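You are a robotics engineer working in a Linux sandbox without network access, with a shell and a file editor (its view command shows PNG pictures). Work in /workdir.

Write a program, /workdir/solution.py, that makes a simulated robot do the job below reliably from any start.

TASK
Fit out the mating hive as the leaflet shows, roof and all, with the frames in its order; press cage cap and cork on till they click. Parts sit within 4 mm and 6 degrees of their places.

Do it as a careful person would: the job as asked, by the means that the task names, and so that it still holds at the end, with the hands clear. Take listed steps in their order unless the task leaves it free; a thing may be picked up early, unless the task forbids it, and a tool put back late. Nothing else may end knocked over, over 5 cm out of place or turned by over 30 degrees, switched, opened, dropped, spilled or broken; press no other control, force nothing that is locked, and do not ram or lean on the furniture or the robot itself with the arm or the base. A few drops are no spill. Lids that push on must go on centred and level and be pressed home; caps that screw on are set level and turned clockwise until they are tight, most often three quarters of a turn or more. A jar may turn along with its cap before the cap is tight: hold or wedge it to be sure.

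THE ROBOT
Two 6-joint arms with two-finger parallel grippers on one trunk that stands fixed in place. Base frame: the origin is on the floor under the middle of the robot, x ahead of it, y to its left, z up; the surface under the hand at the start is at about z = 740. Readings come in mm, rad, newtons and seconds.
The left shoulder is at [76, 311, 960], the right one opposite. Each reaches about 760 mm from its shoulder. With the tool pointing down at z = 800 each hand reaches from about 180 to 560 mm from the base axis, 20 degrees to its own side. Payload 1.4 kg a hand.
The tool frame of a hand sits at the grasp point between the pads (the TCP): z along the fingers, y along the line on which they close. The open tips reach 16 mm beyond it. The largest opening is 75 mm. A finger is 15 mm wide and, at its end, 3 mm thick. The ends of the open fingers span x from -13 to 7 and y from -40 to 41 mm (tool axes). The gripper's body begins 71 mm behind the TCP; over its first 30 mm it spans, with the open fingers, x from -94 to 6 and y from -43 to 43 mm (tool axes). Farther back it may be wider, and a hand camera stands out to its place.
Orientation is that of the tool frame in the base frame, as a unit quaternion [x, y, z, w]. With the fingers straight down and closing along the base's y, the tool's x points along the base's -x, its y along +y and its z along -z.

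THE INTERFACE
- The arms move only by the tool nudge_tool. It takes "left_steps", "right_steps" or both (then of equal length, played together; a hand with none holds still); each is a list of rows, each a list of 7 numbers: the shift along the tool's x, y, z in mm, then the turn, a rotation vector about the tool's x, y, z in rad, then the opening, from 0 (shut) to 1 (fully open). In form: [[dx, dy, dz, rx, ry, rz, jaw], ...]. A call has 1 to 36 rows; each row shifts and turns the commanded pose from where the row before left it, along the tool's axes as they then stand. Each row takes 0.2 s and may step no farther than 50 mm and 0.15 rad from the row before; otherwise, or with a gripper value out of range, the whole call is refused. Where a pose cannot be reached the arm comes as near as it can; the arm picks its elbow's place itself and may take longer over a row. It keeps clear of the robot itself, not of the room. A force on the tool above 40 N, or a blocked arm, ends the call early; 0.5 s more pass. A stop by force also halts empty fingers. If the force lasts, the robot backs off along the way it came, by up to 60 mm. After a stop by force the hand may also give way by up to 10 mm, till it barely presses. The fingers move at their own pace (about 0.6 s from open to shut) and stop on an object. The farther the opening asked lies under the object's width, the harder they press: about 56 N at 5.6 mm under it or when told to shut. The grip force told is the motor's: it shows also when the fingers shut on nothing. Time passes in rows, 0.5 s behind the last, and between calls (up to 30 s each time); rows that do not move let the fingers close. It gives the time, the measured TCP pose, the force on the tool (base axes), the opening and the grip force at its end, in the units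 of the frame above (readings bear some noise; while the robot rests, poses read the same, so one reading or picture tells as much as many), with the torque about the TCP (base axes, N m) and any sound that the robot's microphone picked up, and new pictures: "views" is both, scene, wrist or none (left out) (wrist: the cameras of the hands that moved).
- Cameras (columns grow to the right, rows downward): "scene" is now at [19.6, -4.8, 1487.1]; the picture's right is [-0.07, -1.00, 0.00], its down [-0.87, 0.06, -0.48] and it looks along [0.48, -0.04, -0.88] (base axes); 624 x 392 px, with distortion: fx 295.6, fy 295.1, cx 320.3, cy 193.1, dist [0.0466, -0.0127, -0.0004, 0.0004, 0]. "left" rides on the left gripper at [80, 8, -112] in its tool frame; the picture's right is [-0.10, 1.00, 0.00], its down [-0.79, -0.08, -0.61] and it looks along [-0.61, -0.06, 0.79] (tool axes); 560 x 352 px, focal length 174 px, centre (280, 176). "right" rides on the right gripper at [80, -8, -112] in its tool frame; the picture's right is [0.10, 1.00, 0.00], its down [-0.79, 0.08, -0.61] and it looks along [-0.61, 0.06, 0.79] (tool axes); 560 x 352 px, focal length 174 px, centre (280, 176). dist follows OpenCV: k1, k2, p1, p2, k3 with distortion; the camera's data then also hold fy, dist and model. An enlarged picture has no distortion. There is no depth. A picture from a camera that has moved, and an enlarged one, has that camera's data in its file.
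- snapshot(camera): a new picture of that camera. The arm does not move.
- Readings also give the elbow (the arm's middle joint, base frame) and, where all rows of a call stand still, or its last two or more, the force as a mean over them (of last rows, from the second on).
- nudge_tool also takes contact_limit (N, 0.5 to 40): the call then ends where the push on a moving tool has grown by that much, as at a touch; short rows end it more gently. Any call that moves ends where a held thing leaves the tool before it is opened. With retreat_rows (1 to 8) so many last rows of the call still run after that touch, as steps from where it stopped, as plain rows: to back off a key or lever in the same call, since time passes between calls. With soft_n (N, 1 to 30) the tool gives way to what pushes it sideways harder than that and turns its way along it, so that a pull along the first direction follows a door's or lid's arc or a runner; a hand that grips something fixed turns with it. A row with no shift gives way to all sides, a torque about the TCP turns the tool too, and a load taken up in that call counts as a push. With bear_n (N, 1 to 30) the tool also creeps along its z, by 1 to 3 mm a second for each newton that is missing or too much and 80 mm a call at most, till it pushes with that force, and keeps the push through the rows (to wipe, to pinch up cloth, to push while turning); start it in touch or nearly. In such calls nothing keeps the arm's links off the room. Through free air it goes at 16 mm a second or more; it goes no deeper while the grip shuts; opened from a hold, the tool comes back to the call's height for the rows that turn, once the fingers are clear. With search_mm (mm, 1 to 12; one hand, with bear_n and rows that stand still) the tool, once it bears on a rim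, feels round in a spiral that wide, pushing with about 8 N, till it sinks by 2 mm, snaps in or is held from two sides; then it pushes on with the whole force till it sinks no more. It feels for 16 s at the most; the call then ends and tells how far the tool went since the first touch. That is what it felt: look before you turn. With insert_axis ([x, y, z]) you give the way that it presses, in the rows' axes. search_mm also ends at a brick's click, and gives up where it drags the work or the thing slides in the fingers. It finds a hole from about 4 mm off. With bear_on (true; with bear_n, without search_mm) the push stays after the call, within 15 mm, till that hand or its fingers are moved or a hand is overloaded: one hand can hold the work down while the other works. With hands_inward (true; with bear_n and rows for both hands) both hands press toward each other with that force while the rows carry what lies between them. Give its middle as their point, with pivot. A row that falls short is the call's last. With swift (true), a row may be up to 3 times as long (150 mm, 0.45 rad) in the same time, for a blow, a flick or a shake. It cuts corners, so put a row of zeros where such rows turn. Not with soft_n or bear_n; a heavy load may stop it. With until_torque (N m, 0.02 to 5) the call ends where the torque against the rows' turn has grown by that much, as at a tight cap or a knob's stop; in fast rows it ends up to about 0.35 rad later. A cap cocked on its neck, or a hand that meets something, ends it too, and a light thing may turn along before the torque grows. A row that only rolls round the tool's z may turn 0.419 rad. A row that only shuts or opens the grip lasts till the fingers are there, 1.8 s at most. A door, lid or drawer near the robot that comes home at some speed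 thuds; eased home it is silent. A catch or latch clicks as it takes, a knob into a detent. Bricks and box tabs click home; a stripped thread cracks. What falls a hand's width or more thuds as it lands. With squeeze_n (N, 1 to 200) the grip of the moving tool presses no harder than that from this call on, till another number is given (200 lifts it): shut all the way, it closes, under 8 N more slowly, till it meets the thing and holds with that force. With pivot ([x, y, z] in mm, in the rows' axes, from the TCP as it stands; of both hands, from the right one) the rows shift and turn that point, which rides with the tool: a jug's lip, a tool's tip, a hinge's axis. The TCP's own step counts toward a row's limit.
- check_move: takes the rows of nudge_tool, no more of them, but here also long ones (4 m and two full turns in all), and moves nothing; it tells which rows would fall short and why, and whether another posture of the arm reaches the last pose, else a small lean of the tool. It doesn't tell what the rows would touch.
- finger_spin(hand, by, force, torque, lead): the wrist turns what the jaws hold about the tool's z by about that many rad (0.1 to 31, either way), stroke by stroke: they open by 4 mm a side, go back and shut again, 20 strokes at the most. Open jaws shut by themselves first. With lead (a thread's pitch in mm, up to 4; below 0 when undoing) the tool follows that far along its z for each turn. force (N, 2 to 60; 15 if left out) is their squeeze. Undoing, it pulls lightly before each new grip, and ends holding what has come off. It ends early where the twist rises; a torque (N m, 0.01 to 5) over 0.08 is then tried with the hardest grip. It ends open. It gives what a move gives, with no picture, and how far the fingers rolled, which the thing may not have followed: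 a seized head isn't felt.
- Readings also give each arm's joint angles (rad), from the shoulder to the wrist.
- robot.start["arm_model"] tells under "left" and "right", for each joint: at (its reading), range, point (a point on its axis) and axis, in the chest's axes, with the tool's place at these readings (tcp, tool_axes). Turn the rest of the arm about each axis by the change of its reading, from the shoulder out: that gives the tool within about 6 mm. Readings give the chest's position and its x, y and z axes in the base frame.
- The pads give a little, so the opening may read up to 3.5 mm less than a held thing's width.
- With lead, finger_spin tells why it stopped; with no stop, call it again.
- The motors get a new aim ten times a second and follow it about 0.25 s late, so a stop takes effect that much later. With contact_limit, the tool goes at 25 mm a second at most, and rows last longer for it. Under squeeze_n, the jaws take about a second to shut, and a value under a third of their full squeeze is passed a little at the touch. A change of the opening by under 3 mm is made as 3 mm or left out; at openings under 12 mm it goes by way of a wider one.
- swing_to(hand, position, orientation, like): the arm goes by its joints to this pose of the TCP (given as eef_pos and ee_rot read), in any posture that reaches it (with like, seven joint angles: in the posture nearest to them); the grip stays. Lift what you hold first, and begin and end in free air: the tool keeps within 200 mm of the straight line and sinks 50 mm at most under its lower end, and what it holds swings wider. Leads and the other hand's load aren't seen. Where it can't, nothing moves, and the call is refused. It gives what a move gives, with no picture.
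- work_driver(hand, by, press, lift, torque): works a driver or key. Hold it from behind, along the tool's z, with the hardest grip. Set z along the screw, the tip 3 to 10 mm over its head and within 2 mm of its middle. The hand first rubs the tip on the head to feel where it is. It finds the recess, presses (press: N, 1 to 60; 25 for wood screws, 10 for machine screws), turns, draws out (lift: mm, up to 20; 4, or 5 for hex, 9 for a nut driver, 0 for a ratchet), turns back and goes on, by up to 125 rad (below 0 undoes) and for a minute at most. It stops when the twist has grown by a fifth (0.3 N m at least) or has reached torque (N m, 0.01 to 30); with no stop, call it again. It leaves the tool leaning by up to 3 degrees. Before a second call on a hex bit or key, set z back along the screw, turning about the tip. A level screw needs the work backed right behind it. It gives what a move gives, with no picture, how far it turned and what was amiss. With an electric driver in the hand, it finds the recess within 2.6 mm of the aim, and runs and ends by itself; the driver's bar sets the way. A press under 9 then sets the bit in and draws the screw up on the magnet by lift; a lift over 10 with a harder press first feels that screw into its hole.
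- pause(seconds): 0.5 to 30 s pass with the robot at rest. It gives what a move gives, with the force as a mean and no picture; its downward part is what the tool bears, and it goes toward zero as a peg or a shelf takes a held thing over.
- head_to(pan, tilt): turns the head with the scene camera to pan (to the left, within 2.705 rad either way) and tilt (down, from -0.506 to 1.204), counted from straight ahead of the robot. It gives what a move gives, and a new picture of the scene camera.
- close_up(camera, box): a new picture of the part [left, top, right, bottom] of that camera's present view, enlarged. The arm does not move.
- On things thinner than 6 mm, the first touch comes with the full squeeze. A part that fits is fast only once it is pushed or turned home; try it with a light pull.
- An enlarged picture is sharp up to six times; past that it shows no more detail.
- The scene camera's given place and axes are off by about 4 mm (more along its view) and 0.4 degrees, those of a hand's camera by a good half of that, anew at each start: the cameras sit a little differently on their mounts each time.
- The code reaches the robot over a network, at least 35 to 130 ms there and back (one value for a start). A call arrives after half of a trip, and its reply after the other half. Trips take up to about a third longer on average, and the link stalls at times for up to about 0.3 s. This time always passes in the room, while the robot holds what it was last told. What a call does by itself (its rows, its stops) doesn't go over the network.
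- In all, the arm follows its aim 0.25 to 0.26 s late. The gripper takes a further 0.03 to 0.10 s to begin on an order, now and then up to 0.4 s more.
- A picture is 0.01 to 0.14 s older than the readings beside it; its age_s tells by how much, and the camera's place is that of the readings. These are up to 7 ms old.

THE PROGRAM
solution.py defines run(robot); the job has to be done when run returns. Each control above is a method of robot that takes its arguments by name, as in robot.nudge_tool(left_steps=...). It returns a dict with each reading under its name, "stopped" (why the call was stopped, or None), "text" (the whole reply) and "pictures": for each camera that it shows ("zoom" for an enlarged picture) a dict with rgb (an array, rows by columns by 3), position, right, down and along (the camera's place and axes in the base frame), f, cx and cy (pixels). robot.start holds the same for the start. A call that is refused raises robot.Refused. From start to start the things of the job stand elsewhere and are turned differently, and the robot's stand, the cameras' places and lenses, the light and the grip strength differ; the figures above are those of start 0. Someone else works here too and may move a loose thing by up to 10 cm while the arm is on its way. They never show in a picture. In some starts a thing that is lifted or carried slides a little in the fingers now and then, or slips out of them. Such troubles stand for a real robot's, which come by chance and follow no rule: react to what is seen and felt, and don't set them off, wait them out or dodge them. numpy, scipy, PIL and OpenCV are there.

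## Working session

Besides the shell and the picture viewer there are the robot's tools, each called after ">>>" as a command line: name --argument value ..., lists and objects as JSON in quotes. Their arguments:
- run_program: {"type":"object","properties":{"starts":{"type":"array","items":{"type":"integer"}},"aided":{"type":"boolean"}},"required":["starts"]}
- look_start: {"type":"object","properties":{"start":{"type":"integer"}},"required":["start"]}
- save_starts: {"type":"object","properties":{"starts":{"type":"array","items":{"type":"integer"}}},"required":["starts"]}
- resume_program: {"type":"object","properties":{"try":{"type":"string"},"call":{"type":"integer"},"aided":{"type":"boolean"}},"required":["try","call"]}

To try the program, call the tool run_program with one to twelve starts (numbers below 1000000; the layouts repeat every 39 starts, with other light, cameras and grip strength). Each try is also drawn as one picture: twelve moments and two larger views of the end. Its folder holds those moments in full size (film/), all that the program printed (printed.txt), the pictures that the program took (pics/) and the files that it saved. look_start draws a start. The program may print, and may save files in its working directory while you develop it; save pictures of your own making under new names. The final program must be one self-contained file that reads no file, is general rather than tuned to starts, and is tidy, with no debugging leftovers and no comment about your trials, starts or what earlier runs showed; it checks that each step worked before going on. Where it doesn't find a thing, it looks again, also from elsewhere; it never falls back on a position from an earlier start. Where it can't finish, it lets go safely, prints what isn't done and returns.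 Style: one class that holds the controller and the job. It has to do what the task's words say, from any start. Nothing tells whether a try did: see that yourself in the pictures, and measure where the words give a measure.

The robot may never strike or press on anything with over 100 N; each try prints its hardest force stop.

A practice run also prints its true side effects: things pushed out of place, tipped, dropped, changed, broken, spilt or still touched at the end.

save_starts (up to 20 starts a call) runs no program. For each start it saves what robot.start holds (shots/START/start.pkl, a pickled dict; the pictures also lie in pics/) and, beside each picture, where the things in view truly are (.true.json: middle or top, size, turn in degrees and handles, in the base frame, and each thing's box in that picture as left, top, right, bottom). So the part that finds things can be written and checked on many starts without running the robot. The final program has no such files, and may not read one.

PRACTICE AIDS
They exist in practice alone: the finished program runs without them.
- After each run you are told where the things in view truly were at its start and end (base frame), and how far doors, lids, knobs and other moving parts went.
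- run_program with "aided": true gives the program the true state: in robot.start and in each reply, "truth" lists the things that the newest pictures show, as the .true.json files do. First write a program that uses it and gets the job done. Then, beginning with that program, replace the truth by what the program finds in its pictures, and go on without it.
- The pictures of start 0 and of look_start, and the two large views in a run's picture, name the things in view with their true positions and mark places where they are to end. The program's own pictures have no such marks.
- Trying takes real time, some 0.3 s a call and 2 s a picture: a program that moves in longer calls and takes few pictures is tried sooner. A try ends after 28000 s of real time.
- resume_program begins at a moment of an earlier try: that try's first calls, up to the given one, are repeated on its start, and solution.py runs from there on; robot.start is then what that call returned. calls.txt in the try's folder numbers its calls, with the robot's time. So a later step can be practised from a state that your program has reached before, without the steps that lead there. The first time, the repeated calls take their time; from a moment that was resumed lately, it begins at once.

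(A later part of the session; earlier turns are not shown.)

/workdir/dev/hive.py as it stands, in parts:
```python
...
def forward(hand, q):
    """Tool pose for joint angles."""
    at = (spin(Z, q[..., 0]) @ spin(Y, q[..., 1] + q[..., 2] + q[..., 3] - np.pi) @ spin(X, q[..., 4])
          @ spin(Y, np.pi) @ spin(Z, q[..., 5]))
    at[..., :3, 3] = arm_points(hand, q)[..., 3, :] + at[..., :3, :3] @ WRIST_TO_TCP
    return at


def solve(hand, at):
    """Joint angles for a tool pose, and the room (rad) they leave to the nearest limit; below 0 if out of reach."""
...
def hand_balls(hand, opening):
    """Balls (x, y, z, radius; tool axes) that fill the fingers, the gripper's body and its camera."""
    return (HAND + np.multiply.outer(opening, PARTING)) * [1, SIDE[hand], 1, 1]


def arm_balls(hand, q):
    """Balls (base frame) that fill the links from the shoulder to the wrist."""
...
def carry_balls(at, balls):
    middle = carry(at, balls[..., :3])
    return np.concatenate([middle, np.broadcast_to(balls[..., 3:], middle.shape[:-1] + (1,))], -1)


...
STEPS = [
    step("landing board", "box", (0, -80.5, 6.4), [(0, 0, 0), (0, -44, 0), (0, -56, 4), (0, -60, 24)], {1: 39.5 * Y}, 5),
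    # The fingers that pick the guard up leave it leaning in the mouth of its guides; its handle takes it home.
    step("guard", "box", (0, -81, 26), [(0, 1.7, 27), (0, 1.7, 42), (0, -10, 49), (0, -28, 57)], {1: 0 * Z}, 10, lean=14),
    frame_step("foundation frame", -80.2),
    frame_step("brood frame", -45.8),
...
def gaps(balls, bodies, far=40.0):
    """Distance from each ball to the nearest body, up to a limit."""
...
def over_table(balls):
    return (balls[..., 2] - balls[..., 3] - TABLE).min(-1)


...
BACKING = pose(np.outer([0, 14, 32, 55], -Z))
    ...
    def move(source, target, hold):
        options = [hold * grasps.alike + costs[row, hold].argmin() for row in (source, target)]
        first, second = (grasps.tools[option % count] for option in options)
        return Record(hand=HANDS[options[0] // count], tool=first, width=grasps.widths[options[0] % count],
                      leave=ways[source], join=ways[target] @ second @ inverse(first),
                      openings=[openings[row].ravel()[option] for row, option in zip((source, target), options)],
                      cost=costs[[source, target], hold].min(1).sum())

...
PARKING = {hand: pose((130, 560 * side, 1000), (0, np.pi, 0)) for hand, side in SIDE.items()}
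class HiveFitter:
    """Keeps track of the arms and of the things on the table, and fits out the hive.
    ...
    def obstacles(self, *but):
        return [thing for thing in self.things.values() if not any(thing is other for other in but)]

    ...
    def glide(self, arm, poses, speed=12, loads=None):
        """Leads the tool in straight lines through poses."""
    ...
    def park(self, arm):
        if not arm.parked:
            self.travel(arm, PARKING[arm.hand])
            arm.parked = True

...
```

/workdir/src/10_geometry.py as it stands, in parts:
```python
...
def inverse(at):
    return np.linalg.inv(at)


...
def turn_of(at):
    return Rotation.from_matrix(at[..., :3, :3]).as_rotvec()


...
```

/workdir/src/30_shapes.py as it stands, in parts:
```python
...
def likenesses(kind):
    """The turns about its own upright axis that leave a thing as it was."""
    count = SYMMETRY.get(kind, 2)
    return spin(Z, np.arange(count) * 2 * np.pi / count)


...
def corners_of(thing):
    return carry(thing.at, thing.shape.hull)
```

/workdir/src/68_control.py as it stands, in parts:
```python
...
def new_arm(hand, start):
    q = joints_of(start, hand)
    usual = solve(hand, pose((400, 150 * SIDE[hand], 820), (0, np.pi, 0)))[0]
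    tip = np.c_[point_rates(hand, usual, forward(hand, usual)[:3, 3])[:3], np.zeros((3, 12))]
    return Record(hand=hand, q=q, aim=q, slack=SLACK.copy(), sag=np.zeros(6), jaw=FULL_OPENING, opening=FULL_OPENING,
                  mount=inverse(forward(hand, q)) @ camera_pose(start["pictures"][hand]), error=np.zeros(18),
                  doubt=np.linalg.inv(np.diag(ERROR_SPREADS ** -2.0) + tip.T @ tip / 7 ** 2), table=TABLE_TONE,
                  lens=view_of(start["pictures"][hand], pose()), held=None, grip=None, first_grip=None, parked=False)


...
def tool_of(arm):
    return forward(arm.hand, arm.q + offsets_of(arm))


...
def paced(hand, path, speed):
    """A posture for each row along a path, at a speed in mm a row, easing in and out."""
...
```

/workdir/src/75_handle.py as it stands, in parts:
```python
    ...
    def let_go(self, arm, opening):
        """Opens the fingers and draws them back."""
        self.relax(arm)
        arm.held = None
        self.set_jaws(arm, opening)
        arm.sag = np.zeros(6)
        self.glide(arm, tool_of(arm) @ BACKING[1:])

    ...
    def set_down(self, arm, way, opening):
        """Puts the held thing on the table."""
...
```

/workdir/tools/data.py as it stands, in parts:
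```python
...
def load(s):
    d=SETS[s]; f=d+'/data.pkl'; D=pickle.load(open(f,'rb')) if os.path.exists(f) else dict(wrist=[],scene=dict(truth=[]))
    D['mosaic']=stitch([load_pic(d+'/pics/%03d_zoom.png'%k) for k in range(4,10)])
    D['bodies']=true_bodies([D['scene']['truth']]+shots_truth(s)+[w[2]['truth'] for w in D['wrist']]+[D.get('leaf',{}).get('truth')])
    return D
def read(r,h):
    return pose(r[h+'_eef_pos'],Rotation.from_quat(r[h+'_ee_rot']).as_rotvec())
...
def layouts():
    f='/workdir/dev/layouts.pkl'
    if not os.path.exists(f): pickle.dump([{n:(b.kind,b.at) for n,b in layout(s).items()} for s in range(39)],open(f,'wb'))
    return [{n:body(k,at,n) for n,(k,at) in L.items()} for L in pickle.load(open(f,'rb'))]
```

```bash
cd /workdir && cat src/75_handle.py src/77_slide.py src/78_job.py dev/hooks.py
```

```text
    # ------------------------------------------------------------ taking and putting

    def pinch(self, thing, move):
        """Brings the fingers round a thing and shuts them."""
        arm = self.arms[move.hand]
        self.travel(arm, thing.at @ move.tool @ BACKING[-1], move.openings[0])
        self.sight(arm, thing)
        weights = miss_weights((thing.at @ move.tool)[:3, 2], 0.7, 25)
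        self.glide(arm, [thing.at @ move.tool @ BACKING[2]])
        self.settle(arm, thing.at @ move.tool @ BACKING[2], 8 * Z, weights, 2.5, 2)
        self.sight(arm, thing, focus=around(thing.at @ move.tool, 45))
        goal = thing.at @ move.tool
        self.settle(arm, goal @ BACKING[2], 8 * Z, weights, 1.6, 4)
        for target in (goal @ BACKING[1], goal):
            self.glide(arm, [target], 6, no_loads)
            if (inverse(target) @ tool_of(arm))[2, 3] < -7:
                raise RuntimeError(f"the fingers met something by the {thing.name}")
        self.settle(arm, goal, 8 * Z, weights, 1.6, 3)
        self.set_jaws(arm, 0)
        if abs(arm.opening - move.width + 1) > min(3.5, move.width / 2 + 0.5):
            raise RuntimeError(f"the {thing.name} isn't between the fingers")
        return arm

    def take(self, thing, move):
        """Grasps a thing and lifts it clear."""
        arm = self.pinch(thing, move)
        off = inverse(tool_of(arm)) @ thing.at @ move.tool
        for rider in self.riders(thing):
            rider.base = None
        arm.held, arm.width = thing, arm.opening
        arm.grip = arm.first_grip = pose(off[:3, 3] * [1, 0, 1], turn_of(off) * Y) @ inverse(move.tool)
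        if len(move.leave) > 1:
            self.glide(arm, pose(move.leave[1:, :3, 3] - move.leave[0, :3, 3]) @ tool_of(arm))
        return arm

    def let_go(self, arm, opening):
        """Opens the fingers and draws them back."""
        self.relax(arm)
        arm.held = None
        self.set_jaws(arm, opening)
        arm.sag = np.zeros(6)
        self.glide(arm, tool_of(arm) @ BACKING[1:])

    def feed(self, arm, at, point):
        """Brings the held thing to a pose in short strides; tells whether a point of it got there unhindered."""
        goal, point = at @ inverse(arm.grip), carry(arm.grip, point)
        way = carry(goal, point) - carry(tool_of(arm), point)
        count = int(np.linalg.norm(way) / 14) + 1
        for left in np.arange(count)[::-1] / count:
            target = pose(-left * way) @ goal
            self.glide(arm, [target], 5, no_loads)
            if (carry(target, point) - carry(tool_of(arm), point)) @ unit(way) > 5.5:
                return False
        return True

    def press(self, arm, force, till_click):
        """Pushes with the fingers, harder and harder up to a force."""
        for newtons in np.arange(np.linalg.norm(force), 0, -7)[::-1]:
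            if till_click and clicked(self.heard):
                break
            wrench = wrench_at(tool_of(arm)[:3, 3], newtons * unit(force))
            aim = arm.q + arm.sag + give(arm.hand, arm.q + offsets_of(arm), wrench)
            self.nudge(arm, [(arm.aim + aim) / 2, aim, aim])

    def set_down(self, arm, way, opening):
        """Puts the held thing on the table."""
        thing = arm.held
        self.travel(arm, way[-1] @ inverse(arm.grip))
        self.look(arm)
        self.glide(arm, [way[1] @ inverse(arm.grip)], 8)
        self.settle(arm, way[1] @ inverse(arm.grip), carry(arm.grip, thing.shape.middle), miss_weights(Z, 0.5, 60), 2, 3)
        self.feed(arm, pose(-2.5 * Z) @ way[0], thing.shape.middle)
        self.let_go(arm, opening)
        thing.at = pose((middle_of(thing) - carry(way[0], thing.shape.middle)) * [1, 1, 0]) @ way[0]
        self.sight(arm, thing)

    def insert(self, arm, part, way, gates, engaged):
        """Brings the held part in along its way (in its base's axes); where it catches, it is drawn back and aimed anew."""
        thing, base = arm.held, self.things[part.base]
        inward = unit(way[0, :3, 3] - way[1, :3, 3])
        aside = np.array([X, np.cross(inward, X)])
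        weights = miss_weights(base.at[:3, :3] @ inward, 0.35, max(np.linalg.norm(thing.shape.half[:2]), 25))
        covers = np.linalg.norm(thing.shape.half) > 120

        def line_up(at, point, within):
            """Looks and corrects till a point of the part stays where a pose in the base's axes wants it."""
            for turn in range(4):
                miss = correction(arm, base.at @ at @ inverse(arm.grip), carry(arm.grip, point), weights)[0]
                if turn and miss < 1.3 * within:
                    break
                self.settle(arm, base.at @ at @ inverse(arm.grip), carry(arm.grip, point), weights, within if turn else 2.5)
                if turn < 3:
                    self.look(arm, np.r_[corners_of(thing), around(thing.at @ pose(point), 40)], unsure=base, with_head=covers)

        self.heard = ""
        for number, gate in enumerate(sorted(gates, reverse=True)):
            point, beyond = gates[gate], max([other for other in gates if other < gate], default=0)
            for attempt in range(8):
                dither = pose(1.1 * attempt ** 0.5 * np.array([np.cos(2.4 * attempt), np.sin(2.4 * attempt)]) @ aside)
                if attempt or not engaged:
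                    self.glide(arm, [base.at @ dither @ way[gate] @ inverse(arm.grip)], 8, no_loads)
                    line_up(dither @ way[gate], point, 1.6 if covers or beyond else 1.0)
                else:
                    squared = base.at @ way[0]
                    squared[:3, 3] += carry(thing.at, point) - carry(squared, point)
                    self.glide(arm, [squared @ inverse(arm.grip)], 4, no_loads)
                if self.feed(arm, base.at @ (way[beyond] if beyond else pose(1.5 * inward) @ dither @ way[0]), point):
                    break
            else:
                raise RuntimeError(f"the {thing.name} doesn't go in")
        if np.allclose(way[0, :3, 3], part.seat[:3, 3], atol=1):
            self.press(arm, base.at[:3, :3] @ inward * part.push, part.push == CLICKING_PUSH)
        if clicked(self.heard):
            self.clicked.add(part.name)

    # ------------------------------------------------------------ sliding

    def drag(self, thing, route):
        """Pinches a thing and slides it along as much of a route as one hold allows."""
        stroke = choose_stroke(thing.kind, route, self.obstacles(thing))
        if not stroke:
            raise RuntimeError(f"no hand can slide the {thing.name}")
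        arm = self.pinch(thing, stroke)
        grip = inverse(tool_of(arm)) @ thing.at
        try:
            self.glide(arm, stroke.join[1:] @ inverse(grip), 8,
                       lambda tools: drag_loads(thing.kind, tools @ grip, carry(tools, 10 * Z)))
        finally:
            at = tool_of(arm) @ grip
            self.shift(thing, pose((*at[:2, 3], TABLE), heading(at) * Z))
        self.let_go(arm, stroke.openings[1])
        self.sight(arm, thing)

    def shove(self, thing, stroke):
        """Moves a thing with a stroke of the shut fingers."""
        arm, way = self.arms[stroke.hand], inverse(thing.at) @ stroke.way
        change = inverse(thing.at) @ stroke.end
        self.travel(arm, stroke.way[0] @ BACKING[-1], 0)
        self.sight(arm, thing)
        way = thing.at @ way
        direction = unit(way[-1, :3, 3] - way[0, :3, 3])
        self.glide(arm, [way[0] @ BACKING[1]], 8)
        self.settle(arm, way[0] @ BACKING[1], 12 * Z, miss_weights(Z, 1, 15), 2, 3)
        self.glide(arm, way[:1], 6, no_loads)
        force = RUBS.get(thing.kind, 0.4) * (direction - 0.4 * Z)
        self.glide(arm, way[1:], 6, lambda tools: wrench_at(carry(tools, 10 * Z), force))
        start, thing.at = thing.at, thing.at @ change
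        self.glide(arm, pose(-5 * direction) @ way[-1] @ BACKING[[1, 3]])
        result = self.look(arm, unsure=thing, guesses=between(start, thing.at, [0.75, 0.5, 0]))
        if support(result, thing) < WELL_BORNE + 0.15:
            self.refind(thing, result.views, 70)

    # ------------------------------------------------------------ the job

    def stops_for(self, thing, kept_clear=()):
        """Ways to set a thing down that leave the floor before the entrance free."""
        apron = body("apron", self.things["box"].at)
        return free_stops(thing.kind, self.obstacles(thing), [apron, *kept_clear], self.ground)

    def plan(self, thing, goals, ignored=()):
        obstacles = self.obstacles(thing, *ignored)
        return choose_moves(grasps_of(thing.kind), lifting_way(thing.kind, thing.at, obstacles), goals,
                            partial(self.stops_for, thing), obstacles)

    def move_to_stop(self, thing, move):
        self.set_down(self.take(thing, move), move.join, move.openings[1])

    def bring_in_reach(self, thing, goal=None):
        """Shoves a thing toward where a hand can take it, best with a grasp that suits the goal; tells whether it could."""
        grasps, obstacles = grasps_of(thing.kind), self.obstacles(thing)
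        useful = np.tile(np.isfinite(rough_costs(grasps, turned_about(thing))).any((0, 1)), (2, 1))
        choices = [useful]
        if goal is not None:
            balls = carry_balls(goal[0] @ grasps.tools, hand_balls("left", grasps.widths + 9))
            suited = np.isfinite(rough_costs(grasps, [goal])[0]) & (gaps(balls, obstacles).min(1) > 1)
            choices.insert(0, useful & np.repeat(suited.reshape(2, -1, grasps.alike).any(2), grasps.alike, axis=1))
        for useful in choices if thing.kind in SHOVABLE else ():
            stroke = useful.any() and choose_shove(thing, grasps, useful, obstacles, self.dice)
            if stroke:
                self.shove(thing, stroke)
                return True
        return False

    def clear_away(self, thing, kept_clear):
        """Takes a loose thing a step toward a place where it is out of the way; tells whether it could."""
        moves = self.plan(thing, self.stops_for(thing, kept_clear))
        if moves:
            self.move_to_stop(thing, moves[0])
        return bool(moves)

    def place_box(self):
        """Turns and slides the box toward where the arms can work on it; tells whether it already stands there."""
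        stand = choose_stand(self.things, self.ground)
        if not stand:
            raise RuntimeError("there is no place where the box can be fitted out")
        for thing in stand.blockers[:1]:
            if not (self.clear_away(thing, [body("box", at) for at in stand.route] + [body("apron", stand.route[-1])])
                    or self.bring_in_reach(thing)):
                raise RuntimeError(f"the {thing.name} is in the box's way")
            return False
        if len(stand.route) > 1:
            self.drag(self.things["box"], smoothed(stand.route))
        return len(stand.route) == 1

    def make_room(self, thing, goal):
        """Clears away a loose thing that keeps the hand from a part or its seat; tells whether it could."""
        ends = np.array([[*middle_of(thing), 0], [*goal[-1, :3, 3], 0]])
        loose = [other for other in self.obstacles(thing) if other.kind in CLEARING and not other.base]
        loose = sorted((other for other in loose if gaps(ends, [other], 200.0).min() < 200),
                       key=lambda other: CLEARING[other.kind])
        moves = self.plan(thing, [goal], loose)
        if not moves:
            return False
        for other in loose[::-1]:
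            fewer = [kept for kept in loose if kept is not other]
            without = self.plan(thing, [goal], fewer)
            loose, moves = (fewer, without) if without else (loose, moves)
        hands = [body("hand", way[k] @ move.tool) for move in moves for way in (move.leave, move.join) for k in (0, -1)]
        return any(self.clear_away(other, hands) for other in loose)

    def is_fitted(self, part):
        thing = self.things[part.name]
        shift, turn = off_seat(part.kind, thing.at, self.things[part.base].at @ part.seat)
        return (np.linalg.norm(shift[:2]) < 3.2 and abs(shift[2]) < 4.5 and np.linalg.norm(turn) < 5 * DEG
                and (part.push < CLICKING_PUSH or part.name in self.clicked))

    def fit_part(self, part):
        """Takes a part a step toward its seat; tells whether it is there."""
        thing, base = self.things[part.name], self.things[part.base]
        seat, gate = base.at @ part.seat, min(part.gates)
        engaged = np.linalg.norm(off_seat(part.kind, thing.at, seat)[0]) < np.linalg.norm(part.way[gate, :3, 3] - part.seat[:3, 3]) + 8
        if engaged:
            way, gates = np.array([part.seat, pose(part.way[gate, :3, 3])]), {1: part.gates[gate]}
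            moves = choose_moves(grasps_of(part.kind), thing.at[None], [base.at @ way], list, self.obstacles(thing))
        else:
            way, gates = part.way, part.gates
            moves = self.plan(thing, [base.at @ way])
        if not moves or len(moves) > 1:
            if moves:
                self.move_to_stop(thing, moves[0])
            elif not (self.make_room(thing, base.at @ way) or self.bring_in_reach(thing, base.at @ way)):
                raise RuntimeError(f"no hand can bring the {part.name} to its place")
            return False
        way = inverse(base.at) @ moves[0].join
        arm = self.take(thing, moves[0])
        if not engaged:
            self.travel(arm, base.at @ way[-1] @ inverse(arm.grip))
            self.sight(arm, base, with_head=np.linalg.norm(thing.shape.half) > 120)
            self.glide(arm, base.at @ way[:max(gates):-1] @ inverse(arm.grip))
        self.insert(arm, part, way, gates, engaged)
        self.let_go(arm, moves[0].openings[1])
        return self.inspect(arm, part)

    def inspect(self, arm, part):
        """Looks at a part that has just been put; tells whether it sits right."""
        thing, base = self.things[part.name], self.things[part.base]
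        seats = base.at @ part.seat @ likenesses(part.kind)
        seat = seats[np.linalg.norm(turn_of(seats @ inverse(thing.at)), axis=1).argmin()]
        result = self.look(arm, np.r_[corners_of(thing), around(seat, 30)], loose=thing, guesses=[seat],
                           with_head=np.linalg.norm(thing.shape.half) > 120)
        if support(result, thing) < 0.2:
            raise RuntimeError(f"the {part.name} doesn't show at its place")
        if not self.is_fitted(part):
            return False
        shift, turn = off_seat(part.kind, thing.at, base.at @ part.seat)
        thing.at, thing.base = base.at @ part.seat @ pose(shift * [1, 1, 0], turn * Z), part.base
        return True


import pickle, time, traceback, json
np.set_printoptions(precision=1,suppress=True,linewidth=200)
KIND={'hive box':'box','mouse guard':'guard','frame feeder':'feeder','feeder float':'float','queen cage':'cage','cage cap':'cap','feed cork':'cork','hive roof':'roof','frame rack':'rack'}
def dd(A,B): return np.r_[B[:3,3]-A[:3,3],turn_of(B@inverse(A))/DEG]
class Dev(HiveFitter):
    def __init__(s,robot):
        super().__init__(robot); s.f=open('log.txt','w'); s.log=[]; s.t=0; s.n=0; s.truth={}; s.t0=time.time(); s.looks=[]
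    def say(s,*a): print('%d|%.0f'%(s.n,s.t),*a,file=s.f,flush=True)
    def order(s,control,**k):
        q0={h:a.q for h,a in s.arms.items()}; r=super().order(control,**k); s.n+=1; s.t=r.get('time_s',s.t); s.reply=r
        extra=[l for l in r.get('text','').split('\n') if l and not l.startswith(('time_s','left_','right_','chest','head pan','left joints','right joints','stops so far'))]
        if r.get('stopped') or (extra and control not in('snapshot','close_up')): s.say('   !',control,r.get('stopped'),extra)
        if r.get('truth'): s.truth=r['truth']
        s.log.append((control,{h:(a.aim,a.q,a.opening,a.held and a.held.name,a.sag,a.slack,r.get(h+'_contact_force'),r.get(h+'_ft_torque')) for h,a in s.arms.items()},s.t))
        return r
    def force(s,arm): return np.array(s.reply[arm.hand+'_contact_force'])
    def true_rel(s,thing,base='box'):
        "estimate minus truth of a thing's middle, relative to the box where it is seen"
        def T(th):
            c=[t for t in s.truth or [] if KIND.get(t['name'],t['name'])==th.kind]
            return min(c,key=lambda t:np.linalg.norm(t['centre']-carry(th.at,th.shape.middle))) if c else None
        t=T(thing)
        if not t: return ''
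        e=carry(thing.at,thing.shape.middle)-t['centre']; b=s.things.get(base); tb=b and T(b); out='err%s tilt %s/%.0f'%(e,t['tilt'],np.arccos(thing.at[2,2].clip(-1,1))/DEG)
        if tb and thing is not b:
            eb=carry(b.at,b.shape.middle)-tb['centre']; loc=(np.array(t['centre'])-tb['centre'])@spin(Z,tb['yaw']*DEG)[:3,:3]+b.shape.middle-thing.shape.middle
            out+=' rel%s'%(e-eb)+(' TRUE in box %s yaw %.0f'%(loc,wrap((t['yaw']-tb['yaw'])*DEG)/DEG) if np.linalg.norm(loc[:2])<170 else '')
        return out
    def look(s,arm,unsure=(),loose=()):
        e0=eye_of(arm); g0=arm.grip if arm.held else None; pre={n:(t.kind,t.at) for n,t in s.things.items()}; pa=pickle.dumps({k:v for k,v in vars(arm).items() if k!='held'})
        v=super().look(arm,unsure,loose); ch=[t for t in [arm.held,*unsure,*loose] if t]
        s.looks.append(dict(n=s.n,pre=pre,arm=pa,held=arm.held and arm.held.name,unsure=[t.name for t in unsure],loose=[t.name for t in loose],seated=set(s.seated),at=v.at,blind=v.blind,table=v.table,post={n:(t.kind,t.at) for n,t in s.things.items()},truth=s.truth))
        s.say('  look',arm.hand[0],dd(e0,eye_of(arm)),'' if g0 is None else 'grip%s'%dd(g0,arm.grip),' '.join('%s %.2f/%d'%(n[:4],*b) for n,b in v.borne.items()),'\n      ',' ; '.join(t.name+' '+s.true_rel(t) for t in ch))
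        return v
    def settle(s,arm,goal,point,weights,within,tries=5):
        m0=correction(arm,goal,point,weights)[0]; n=s.n; super().settle(arm,goal,point,weights,within,tries)
        s.say('  settle %.1f -> %.1f in %d'%(m0,correction(arm,goal,point,weights)[0],s.n-n))
    def take(s,thing,move):
        s.say('TAKE',thing.name,move.hand,'cost %.1f'%move.cost,'open',np.array(move.openings),'tool',move.tool[:3,3],'z',(thing.at@move.tool)[:3,2]*10); super().take(thing,move); s.say('  opening',s.arms[move.hand].opening)
    def close(s):
        pickle.dump(dict(log=s.log,looks=s.looks),open('data.pkl','wb')); s.say('real %.0f'%(time.time()-s.t0))
    def from_truth(s,start):
        L=pickle.load(open('/workdir/dev/layouts.pkl','rb'))
        b=[t for t in s.robot.start['truth'] if t['name']=='hive box'][0]['centre']
        W=min(L,key=lambda W:np.linalg.norm(carry(W['box'][1],SHAPES['box'].middle)-b))
        s.things={n:body(k,at,n) for n,(k,at) in W.items()}
        for a in s.arms.values(): s.swing(a,solve(a.hand,PARKING[a.hand])[0]); a.parked=True
def calib(d,a):
    b=d.things['box'].at[:3,3]; p=[min(b[0]-120,380),b[1]*.5+150*SIDE[a.hand],1010]
    az=np.arctan2(p[1]-300*SIDE[a.hand],p[0]-60); d.travel(a,pose(p)@spin(Z,az)@spin(Y,np.pi-.3)); d.look(a); d.look(a)
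def main(robot,job):
    d=Dev(robot)
    try: job(d)
    except Exception: d.say(traceback.format_exc()); print('CRASH',traceback.format_exc()[-300:])
    finally: d.close()
```

View /workdir/start0/pics/000_scene.png

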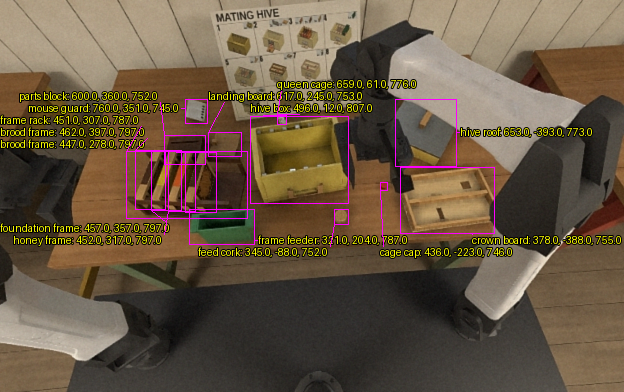

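```bash
cd /workdir && cat tools/data.py tools/t7.py tools/lg.sh tools/b1.py; cat runs/013_start1/solution.py | tail -60; ls runs/013_start1 runs/013_start1/pics | head -60
```

```text
import sys; sys.path[:0]=['/workdir/dev','/workdir/tools']
import pickle,glob,json,time,os
import hive
from hive import *
from mont import mont
np.set_printoptions(precision=2,suppress=True,linewidth=170)
KIND={'hive box':'box','mouse guard':'guard','frame feeder':'feeder','feeder float':'float','queen cage':'cage','cage cap':'cap','feed cork':'cork','hive roof':'roof','frame rack':'rack'}
def true_body(t):
    k=KIND.get(t['name'],t['name'])
    if k not in SHAPES: return None
    S=SHAPES[k]; R=spin(Z,t['yaw']*DEG)@spin(X,t['tilt']*DEG if k=='guard' else 0)
    at=pose(t['centre'])@R@pose(-S.middle)
    if k=='leaflet': return body(k,pose(np.r_[t['centre'][:2],740])@spin(Z,t['yaw']*DEG)@pose([0,-96.5,0],[-26.8*DEG,0,0]))
    if t['tilt']==0: at[2,3]=t['foot_top_z'][0]
    elif k=='guard' and t['tilt']==60: at[2,3]-=carry(at,S.hull)[:,2].min()-740
    return body(k,at)
def true_bodies(lists):
    out=[]
    for L in lists:
        for t in L or []:
            b=true_body(t)
            if b is None: continue
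            if any(o.kind==b.kind and (b.kind!='brood frame' or np.linalg.norm(o.at[:3,3]-b.at[:3,3])<15) for o in out): continue
            if any(o.kind==b.kind for o in out): b.name+=' 2'
            out.append(b)
    return out
def shots_truth(s): return [json.load(open(f))['things'] for f in glob.glob(f'/workdir/shots/{s%39}/pics/*.true.json')]
def load_pic(f):
    p={k:(np.array(v) if isinstance(v,list) else v) for k,v in json.load(open(f[:-4]+'.json')).items()}; p['rgb']=cv2.imread(f)[...,::-1].copy(); return p
SETS={int(d.split('start')[1]):d for d in sorted(glob.glob('/workdir/runs/010_*')+glob.glob('/workdir/runs/013_*'))}
def load(s):
    d=SETS[s]; f=d+'/data.pkl'; D=pickle.load(open(f,'rb')) if os.path.exists(f) else dict(wrist=[],scene=dict(truth=[]))
    D['mosaic']=stitch([load_pic(d+'/pics/%03d_zoom.png'%k) for k in range(4,10)])
    D['bodies']=true_bodies([D['scene']['truth']]+shots_truth(s)+[w[2]['truth'] for w in D['wrist']]+[D.get('leaf',{}).get('truth')])
    return D
def read(r,h):
    return pose(r[h+'_eef_pos'],Rotation.from_quat(r[h+'_ee_rot']).as_rotvec())
def diff(A,B): return np.r_[B[:3,3]-A[:3,3],turn_of(B@inverse(A))/DEG]
def draw(v,bodies,wanted=None,k=1,col=(255,255,0),crop=None):
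    im=cv2.resize(v.image[...,::-1].clip(0,255).astype(np.uint8),None,fx=k,fy=k,interpolation=cv2.INTER_CUBIC)
    if not bodies: return im
    px=(outline(v,bodies,wanted or bodies,300).pixels+0.5)*k-0.5
    for u in px.round().astype(int): im[u[1]:u[1]+1,u[0]:u[0]+1]=col
    if crop and len(px):
        lo=np.maximum(px.min(0)-crop,0).astype(int); hi=(px.max(0)+crop).astype(int); im=im[lo[1]:hi[1],lo[0]:hi[0]]
    return im
FLAT=lambda b,s=3,a=1.5:freedoms(pose(b.at[:3,3]),[s,s,0,0,0,a*DEG])
def fitted_views(s,D=None):
    D=D or load(s); HF=pickle.load(open('/workdir/dev/headfit.pkl','rb')); WF=pickle.load(open('/workdir/dev/wristfit.pkl','rb'))
    B=[body(k,at,n) for k,n,at in HF[s][1]]; V=[view_of(D['mosaic'],HF[s][0])]; V[0].cam='scene'
    for (h,T,r),w in zip(D['wrist'],WF[s] if s!=12 else []):
        V.append(view_of(r['pictures'][h],w[3],carry_balls(w[2],hand_balls(h,75))+[0,0,0,3])); V[-1].cam=h
    for v in V: v.table=balance(v,TABLE_TONE)
    return B,V
def rays_of(v,px): return unit(np.c_[(px-v.centre)/v.f,np.ones(len(px))])@v.at[:3,:3].T

def layout(s):
    B=true_bodies(shots_truth(s)) if s not in SETS else load(s)['bodies']
    W={b.name.replace('brood frame 2','second brood frame'):b for b in B}
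    for n,b in W.items(): b.name=n
    return W
def layouts():
    f='/workdir/dev/layouts.pkl'
    if not os.path.exists(f): pickle.dump([{n:(b.kind,b.at) for n,b in layout(s).items()} for s in range(39)],open(f,'wb'))
    return [{n:body(k,at,n) for n,(k,at) in L.items()} for L in pickle.load(open(f,'rb'))]
from data import *
ORDER=['box','roof','crown board','leaflet','foundation frame','honey frame','brood frame','brood frame','rack','feeder','parts block','cap','cage','guard','cork','landing board','float']
def rests(k):
    if 'frame' in k: return [resting(k,(0,0,0),750)]
    if k=='feeder': return [resting(k,(0,0,0),750),resting(k,(0,0,0))]
    if k=='guard': return [resting(k,(60,0,0))]
    return [resting(k,(0,0,0))]
for s in map(int,sys.argv[1:]):
    B,V=fitted_views(s); v=V[0]; known=[]; line=''; T=[]
    for k in ORDER:
        t=time.time(); b=search([v],known,k,rests(k),(560,0),(380,620)); T.append(time.time()-t)
        tr=[o for o in B if o.kind==k]; e=min([mismatch(k,b.at,o.at) for o in tr]+[999]) if b else 999
        line+=' %s%s'%(k[:4],'%.2f/%.2f/%.1f'%(b.proof.edges,b.proof.colour,b.proof.share) if b else '-')+('' if e<3 else '!%d'%e+('(%.1f)'%proof([v],B,tr[0]).share if tr else ''))
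        if b and credit(b.proof)>.3: b.name+=str(len(known)); known.append(b)
    print(s,'%.0fs'%sum(T),line)
print(np.array(T))
#!/bin/bash
# condensed log: drops the lists of support of bystanders
sed -E 's/(look [lr] \[[^]]*\] *(grip\[[^]]*\])?).*/\1/' runs/$1/log.txt | awk '{ if ($0 ~ /^       /) { sub(/^ +/," "); printf "%s", $0 } else printf "\n%s", $0 }' | sed -E 's/ +/ /g; s/\[ /[/g; s/\. / /g; s/\.\]/]/g' | cut -c1-${2:-250}
from data import *
Ls=layouts()
def ground_of(W): return ConvexHull(np.concatenate([corners_of(t)[:,:2] for t in W.values()])).equations
if __name__=='__main__':
  for s in map(int,sys.argv[1:]):
    W=Ls[s]; t=time.time(); b=W['box']; r=choose_stand(W,ground_of(W))
    P=lambda a:'(%.0f,%.0f,%.0f)'%(*a[:2,3],heading(a)/DEG); d=''
    if r:
        for n in needs_of(W):
            c=rough_costs(n.grasps,[r.route[-1]@n.way])[0]+n.priors; d+=' %s%.0f'%('lr'[c.min(1).argmin()],c.min())
    print(s,P(b.at),'->',r and '%s n%d c%.0f %s'%(P(r.route[-1]),len(r.route),r.cost,','.join(o.name[:5] for o in r.blockers)),'|',d,'%.0fs'%(time.time()-t),flush=True)
import sys; sys.path.insert(0,'/workdir/dev')
from kin import *
import pickle,time
np.set_printoptions(precision=2,suppress=True,linewidth=150)
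def run(robot):
    log=dict(start={k:v for k,v in robot.start.items() if k!='pictures'},tiles=[],wrist=[],moves=[],t0=time.time())
    try: go(robot,log)
    finally: log['t1']=time.time(); pickle.dump(log,open('data.pkl','wb'))
def go(robot,log):
    rng=np.random.default_rng(int(robot.start['left_eef_pos'][1]*10))
    robot.swing_to(hand='right',position=[130,-560,1000],orientation=[0,1,0,0])
    robot.swing_to(hand='left',position=[130,560,1000],orientation=[0,1,0,0])
    r=robot.head_to(pan=0,tilt=0.95); pc=r['pictures']['scene']; log['scene']=r; truth=r['truth']
    uv=project(pc,[(x,y,z) for x,y,z in ((300,640,740),(300,-660,740),(190,0,740),(800,0,830))])
    lo,hi=np.maximum(uv.min(0),0),np.minimum(uv.max(0),(624,392))
    w=int(np.ceil(max((hi-lo)[0]/3,(hi-lo)[1]/2*1.6)/8)*8); hh=w*5//8
    l=int(np.clip((lo[0]+hi[0])/2-1.5*w,0,624-3*w)); t=int(np.clip((lo[1]+hi[1])/2-hh,0,392-2*hh))
    for j in range(2):
        for i in range(3): log['tiles'].append(robot.close_up(camera='scene',box=[l+i*w,t+j*hh,l+i*w+w,t+j*hh+hh]))
    th={t['name']:t for t in truth}
    b=np.array(th['hive box']['centre']); k=np.array(th['honey frame']['centre']); c=np.array(th['crown board']['centre'])
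    log['leaf']=robot.close_up(camera='scene',box=zoombox(pc,[b[0]+270,b[1]+40,920],3.5))
    if abs(b[0]-496)+abs(b[1]-12)<3: return boxtest(robot,log)
    for h,tg,eye in (('left',k+[130,0,-40],k+[110,20,290]),('left',b+[150,60,-60],b+[60,120,270]),('left',b+[-60,0,0],b+[-150,100,230]),('left',k,k+[-100,60,200]),
                     ('right',b+[150,-40,-60],b+[60,-100,270]),('right',c,c+[-30,60,240]),('right',b,b+[-100,-100,230])):
        T=safeview(h,tg,eye,truth,zmin=935,margin=15,seed=int(rng.integers(1000)),n=100000)
        if T is not None:
            try:
                swing(robot,h,T)
                log['wrist'].append((h,T,robot.nudge_tool(**{h+'_steps':[[0,0,0,0,0,0,1]]*2},views='wrist')))
            except robot.Refused as e: print(e)
        if tg is k: robot.swing_to(hand='left',position=[130,560,1000],orientation=[0,1,0,0])
def boxtest(robot,log):
    h='right'
    B=pose([496.5,12.5,740],rot([0,0,1],np.radians(-83)))@pose([0,4.5,0])
    G=pose([111.8,0,118],np.array([[0,1,0],[1,0,0],[0,0,-1.]]).T)
    G=min([G@pose(R=rot([0,0,1],r)@rot([0,1,0],a)) for r in (0,np.pi) for a in (-.35,.35)],key=lambda g:IK(h,B@g)[0][3]+9*(not IK(h,B@g)[1]))
    C=pose([0,0,80])@B@G; r=swing(robot,h,C)
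    def mv(T,jaw,tag,tail=2,**kw):
        nonlocal C
        r=robot.nudge_tool(**{h+'_steps':rows(C,T,jaw,12,0.06)[:32]+[[0,0,0,0,0,0,jaw]]*tail},**kw); C=T
        print(tag,IK(h,C)[1],diff(C,reading(r,h)),r[h+'_contact_force'],r[h+'_ft_torque'],r[h+'_opening'],r['stopped'],[(t['centre'],t['yaw'],t['tilt']) for t in r.get('truth') or [] if t['name']=='hive box'])
        log['moves'].append((tag,h,IK(h,C)[0],r)); return r
    mv(B@G,0.8,'down',views='wrist'); mv(B@G,0,'shut',4,views='both')
    B1=pose([-20,-30,0])@B; mv(B1@G,0,'slide',views='scene')
    B2=B1@pose(R=rot([0,0,1],-0.25)); mv(B2@G,0,'turn',views='scene')
    mv(pose([0,0,30])@B2@G,0,'lift',views='both'); mv(pose([0,0,60])@B2@G,0,'lift',views='both')
    B3=pose([-30,-40,0])@B@pose(R=rot([0,0,1],-0.9)); mv(pose([0,0,60])@B3@G,0,'turn',views='scene')
    mv(B3@G,0,'set',views='scene'); mv(B3@G,0.7,'open',4); mv(pose([0,0,80])@B3@G,0.7,'up',views='both')
runs/013_start1:
calls.txt
data.pkl
film
film.png
pics
printed.txt
solution.py

runs/013_start1/pics:
000_left.json
000_left.png
000_right.json
000_right.png
000_scene.json
000_scene.png
003_scene.json
003_scene.png
004_zoom.json
004_zoom.png
005_zoom.json
005_zoom.png
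006_zoom.json
006_zoom.png
007_zoom.json
007_zoom.png
008_zoom.json
008_zoom.png
009_zoom.json
009_zoom.png
010_zoom.json
010_zoom.png
012_left.json
012_left.png
015_left.json
015_left.png
017_left.json
017_left.png
020_left.json
020_left.png
023_right.json
023_right.png
026_right.json
026_right.png
028_right.json
028_right.png
```

```bash
cd /workdir && python3 - <<'EOF'
import re
def sub(f,a,b,n=1):
    s=open(f).read(); assert s.count(a)>=1,(f,a); open(f,'w').write(s.replace(a,b) if n==0 else s.replace(a,b,n))
sub('src/75_handle.py','''        arm.held, arm.width = thing, arm.opening
''','''        arm.held, arm.width, arm.origin, arm.way_out = thing, arm.opening, move, []
''')
sub('src/75_handle.py','''        self.glide(arm, tool_of(arm) @ BACKING[1:])
''','''        back = tool_of(arm) @ BACKING
        self.glide(arm, back[np.minimum.accumulate(solve(arm.hand, back)[1] > -0.03) | [True, False, False, False]])
''')
sub('src/75_handle.py','''        self.heard = ""
        for number, gate in enumerate(sorted(gates, reverse=True)):
''','''        self.heard, arm.way_out = "", base.at @ way
        for gate in sorted(gates, reverse=True):
''')
sub('src/68_control.py','''held=None, grip=None, first_grip=None, parked=False)''','''parked=False,
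                  held=None, width=0.0, grip=None, first_grip=None, origin=None, way_out=[])''')
s=open('src/72_look.py').read()
if not s.endswith('\n'): open('src/72_look.py','w').write(s+'\n')
EOF
cat > src/79_run.py <<'EOF'

    # ------------------------------------------------------------ getting out of trouble

    def free_hand(self, arm):
        """Puts back what a hand still holds, or else opens it, and parks it."""
        if arm.parked:
            return
        self.relax(arm)
        if arm.held and arm.opening > max(arm.width - 4, 1.5) and len(arm.origin.leave) > 1:
            way, arm.way_out = arm.way_out, []
            if len(way):
                outer = way[np.linalg.norm((way - way[0])[:, :3, 3], axis=1) > np.linalg.norm((arm.held.at - way[0])[:3, 3])]
                self.glide(arm, np.r_[outer[:-1], way[-1:]] @ inverse(arm.grip), 8, no_loads)
            self.set_down(arm, arm.origin.leave, arm.origin.openings[0])
        else:
            self.let_go(arm, max(arm.jaw, arm.opening + 10))
        self.park(arm)

    def persist(self, action):
        """Repeats an action till it tells that its aim is met, recovering from troubles; tells whether it was met."""
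        troubles, shaken = 0, False
        for _ in range(24):
            try:
                if shaken:
                    for arm in self.arms.values():
                        self.free_hand(arm)
                    self.survey()
                    shaken = False
                if action():
                    return True
            except RuntimeError as trouble:
                print(f"Trouble: {trouble}.")
                troubles, shaken = troubles + 1, True
                if troubles > 7:
                    break
        return False

    def give_up(self):
        """Leaves both hands empty and clear, as far as that can be done."""
        for arm, _ in product(self.arms.values(), range(3)):
            try:
                self.free_hand(arm)
            except RuntimeError as trouble:
                print(f"Trouble: {trouble}.")

    def run(self):
        stages = [("find the parts", self.survey), ("place the box", self.place_box),
                  *[(f"fit the {part.name}", partial(self.fit_part, part)) for part in STEPS]]
        while stages and self.persist(stages[0][1]):
            stages.pop(0)
        self.give_up()
        print("Not done: " + ", ".join(name for name, _ in stages) + "." if stages else "The hive is fitted out.")


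def run(robot):
    HiveFitter(robot).run()
EOF
cat > tools/mock.py <<'EOF'
"planning-only run of the whole job with ideal arms"
from data import *
import traceback
START=pickle.load(open('/workdir/shots/0/start.pkl','rb'))
class Fake: start=START
class Mock(HiveFitter):
    def __init__(s,W,verbose=False):
        super().__init__(Fake); s.things=W; s.ground=ConvexHull(np.concatenate([corners_of(t)[:,:2] for t in W.values()])).equations
        for a in s.arms.values(): a.q=a.aim=solve(a.hand,PARKING[a.hand])[0]; a.parked=True
        s.ev=[]; s.v=verbose; s.rows=0; s.nl=0; s.width=0; s.target=None
    def say(s,t):
        s.ev.append(t)
        if s.v: print('  ',t,flush=True)
    def survey(s): return True
    def relax(s,arm): pass
    def drive(s,arm,path,speed,loads=None):
        P=paced(arm.hand,np.r_[[arm.q],path],speed); s.rows+=len(P)+4; T=forward(arm.hand,P)
        balls=np.concatenate([carry_balls(T,hand_balls(arm.hand,arm.opening)),arm_balls(arm.hand,P)[:,3:]],1)
        for o in s.obstacles(arm.held,s.target):
            g=gaps(balls,[o]).min()
            if g<-.5: s.say('HIT(%s %.0f)'%(o.name,g))
        if over_table(balls).min()<-2: s.say('HIT(table %.0f)'%over_table(balls).min())
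        arm.q=arm.aim=P[-1]; arm.parked=False; arm.opening=arm.jaw if arm.jaw else arm.opening
        if arm.held: arm.held.at=tool_of(arm)@arm.grip
    def settle(s,arm,goal,point,weights,within,tries=5):
        q,r=solve(arm.hand,goal)
        if r<0: s.say('UNREACH')
        arm.q=q; s.rows+=10
        if arm.held: arm.held.at=tool_of(arm)@arm.grip
    def set_jaws(s,arm,o): arm.jaw=min(o,75); arm.opening=arm.jaw or s.width-1; s.rows+=5
    def press(s,*a): s.heard='snap'; s.rows+=20
    def look(s,arm,*a,**k): s.nl+=1; return Record(borne={n:(1,100) for n in s.things},views=[])
    def pinch(s,thing,move): s.width=move.width; s.target=thing; return super().pinch(thing,move)
    def drag(s,thing,route): s.say('drag(%s)'%thing.name[:5]); super().drag(thing,route)
    def shove(s,thing,st): s.say('shove(%s,%s%.0f)'%(thing.name[:5],st.hand[0],st.merit)); s.target=thing; s.arms[st.hand].opening=0; super().shove(thing,st)
    def move_to_stop(s,thing,m): s.say('stop(%s,%s%.0f)'%(thing.name[:5],m.hand[0],m.cost)); super().move_to_stop(thing,m)
    def insert(s,arm,part,way,gates,engaged):
        s.say('%s:%s%.0f'%(part.name[:3],arm.hand[0],arm.origin.cost)); super().insert(arm,part,way,gates,engaged); s.eng=engaged
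    def inspect(s,arm,part):
        th=s.things[part.name]; seat=s.things[part.base].at@part.seat
        if part.name!='guard' or s.eng:
            c=seat@likenesses(part.kind); th.at=c[np.linalg.norm(turn_of(c@inverse(th.at)),axis=1).argmin()]
        return super().inspect(arm,part)
    def persist(s,action):
        for _ in range(12):
            try:
                if action(): return True
            except RuntimeError as e: s.say('FAIL(%s)'%e); return False
        s.say('FAIL(loop)')
if __name__=='__main__':
    import io,contextlib
    for k in map(int,sys.argv[1:]):
        t=time.time(); m=Mock(layouts()[k],len(sys.argv)==2)
        try:
            with contextlib.redirect_stdout(sys.stdout if m.v else io.StringIO()): m.run()
        except Exception: m.say(traceback.format_exc())
        print(k,'%.0fs sim%.0f looks%d'%(time.time()-t,m.rows*.2,m.nl),' '.join(m.ev),flush=True)
EOF
python3 build.py && cd tools && OMP_NUM_THREADS=1 timeout 500 python3 mock.py 2
```

```text
   stop(cork,r1)
   drag(box)
   stop(float,r1)
   stop(landi,l2)
   FAIL(the left arm finds no way)
Not done: fit the landing board, fit the guard, fit the foundation frame, fit the brood frame, fit the second brood frame, fit the honey frame, fit the feeder, fit the float, fit the crown board, fit the cage, fit the cork, fit the cap, fit the roof.
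2 75s sim159 looks19 stop(cork,r1) drag(box) stop(float,r1) stop(landi,l2) FAIL(the left arm finds no way)
```

```bash
cd /workdir/tools && cat > prof.py <<'EOF'
from mock import *
import cProfile,pstats
m=Mock(layouts()[int(sys.argv[1])],True)
def persist(action):
    for _ in range(12):
        try:
            if action(): return True
        except RuntimeError as e: traceback.print_exc(); return False
m.persist=persist
cProfile.run('m.run()','/tmp/p.out'); pstats.Stats('/tmp/p.out').sort_stats('cumtime').print_stats(28)
EOF
OMP_NUM_THREADS=1 timeout 500 python3 prof.py 2 2>&1 | cut -c1-150 | grep -v '^$'
```

```text
   stop(cork,r1)
   drag(box)
   stop(float,r1)
   stop(landi,l2)
Traceback (most recent call last):
  File "/workdir/tools/prof.py", line 7, in persist
    if action(): return True
       ~~~~~~^^
  File "/workdir/dev/hive.py", line 1906, in fit_part
    self.travel(arm, base.at @ way[-1] @ inverse(arm.grip))
    ~~~~~~~~~~~^^^^^^^^^^^^^^^^^^^^^^^^^^^^^^^^^^^^^^^^^^^^
  File "/workdir/dev/hive.py", line 1515, in travel
    raise RuntimeError(f"the {arm.hand} arm finds no way")
RuntimeError: the left arm finds no way
Not done: fit the landing board, fit the guard, fit the foundation frame, fit the brood frame, fit the second brood frame, fit the honey frame, fit th
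Fri Jan  1 08:42:01 2027    /tmp/p.out
         6161365 function calls (6160794 primitive calls) in 76.085 seconds
   Ordered by: cumulative time
   List reduced from 476 to 28 due to restriction <28>
   ncalls  tottime  percall  cumtime  percall filename:lineno(function)
        1    0.000    0.000   76.085   76.085 {built-in method builtins.exec}
        1    0.000    0.000   76.085   76.085 <string>:1(<module>)
        1    0.000    0.000   76.085   76.085 /workdir/dev/hive.py:1972(run)
        3    0.000    0.000   75.665   25.222 /workdir/tools/prof.py:4(persist)
     2246   22.437    0.010   63.378    0.028 /workdir/dev/hive.py:777(gaps)
        3    0.000    0.000   52.387   17.462 /workdir/dev/hive.py:1886(fit_part)
       10    0.000    0.000   35.930    3.593 /workdir/dev/hive.py:1819(plan)
       10    0.002    0.000   35.914    3.591 /workdir/dev/hive.py:937(choose_moves)
        9    0.003    0.000   35.423    3.936 /workdir/dev/hive.py:1814(stops_for)
        9    0.550    0.061   35.420    3.936 /workdir/dev/hive.py:997(free_stops)
   164784   35.010    0.000   35.010    0.000 {method 'reduce' of 'numpy.ufunc' objects}
        1    0.000    0.000   29.821   29.821 /workdir/dev/hive.py:1864(make_room)
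    41608    0.024    0.000   26.521    0.001 {method 'max' of 'numpy.ndarray' objects}
        3    0.000    0.000   23.276    7.759 /workdir/dev/hive.py:1850(place_box)
    12/11    0.001    0.000   19.585    1.780 /workdir/dev/hive.py:1497(travel)
       12    0.002    0.000   19.554    1.629 /workdir/dev/hive.py:1023(find_path)
       66    0.008    0.000   19.434    0.294 /workdir/dev/hive.py:1035(clear)
       78    0.079    0.001   19.429    0.249 /workdir/dev/hive.py:1506(clearance)
        3    0.041    0.014   17.033    5.678 /workdir/dev/hive.py:1217(choose_stand)
       33    0.000    0.000   15.581    0.472 /workdir/dev/hive.py:1046(<genexpr>)
        3    0.019    0.006    9.792    3.264 /workdir/dev/hive.py:1179(needs_of)
        3    0.000    0.000    8.940    2.980 /workdir/tools/mock.py:36(move_to_stop)
        3    0.000    0.000    8.940    2.980 /workdir/dev/hive.py:1824(move_to_stop)
        2    0.000    0.000    8.464    4.232 /workdir/dev/hive.py:1843(clear_away)
        4    0.000    0.000    7.754    1.938 /workdir/dev/hive.py:1724(set_down)
       13    0.101    0.008    5.683    0.437 /workdir/dev/hive.py:845(grasps_of)
```

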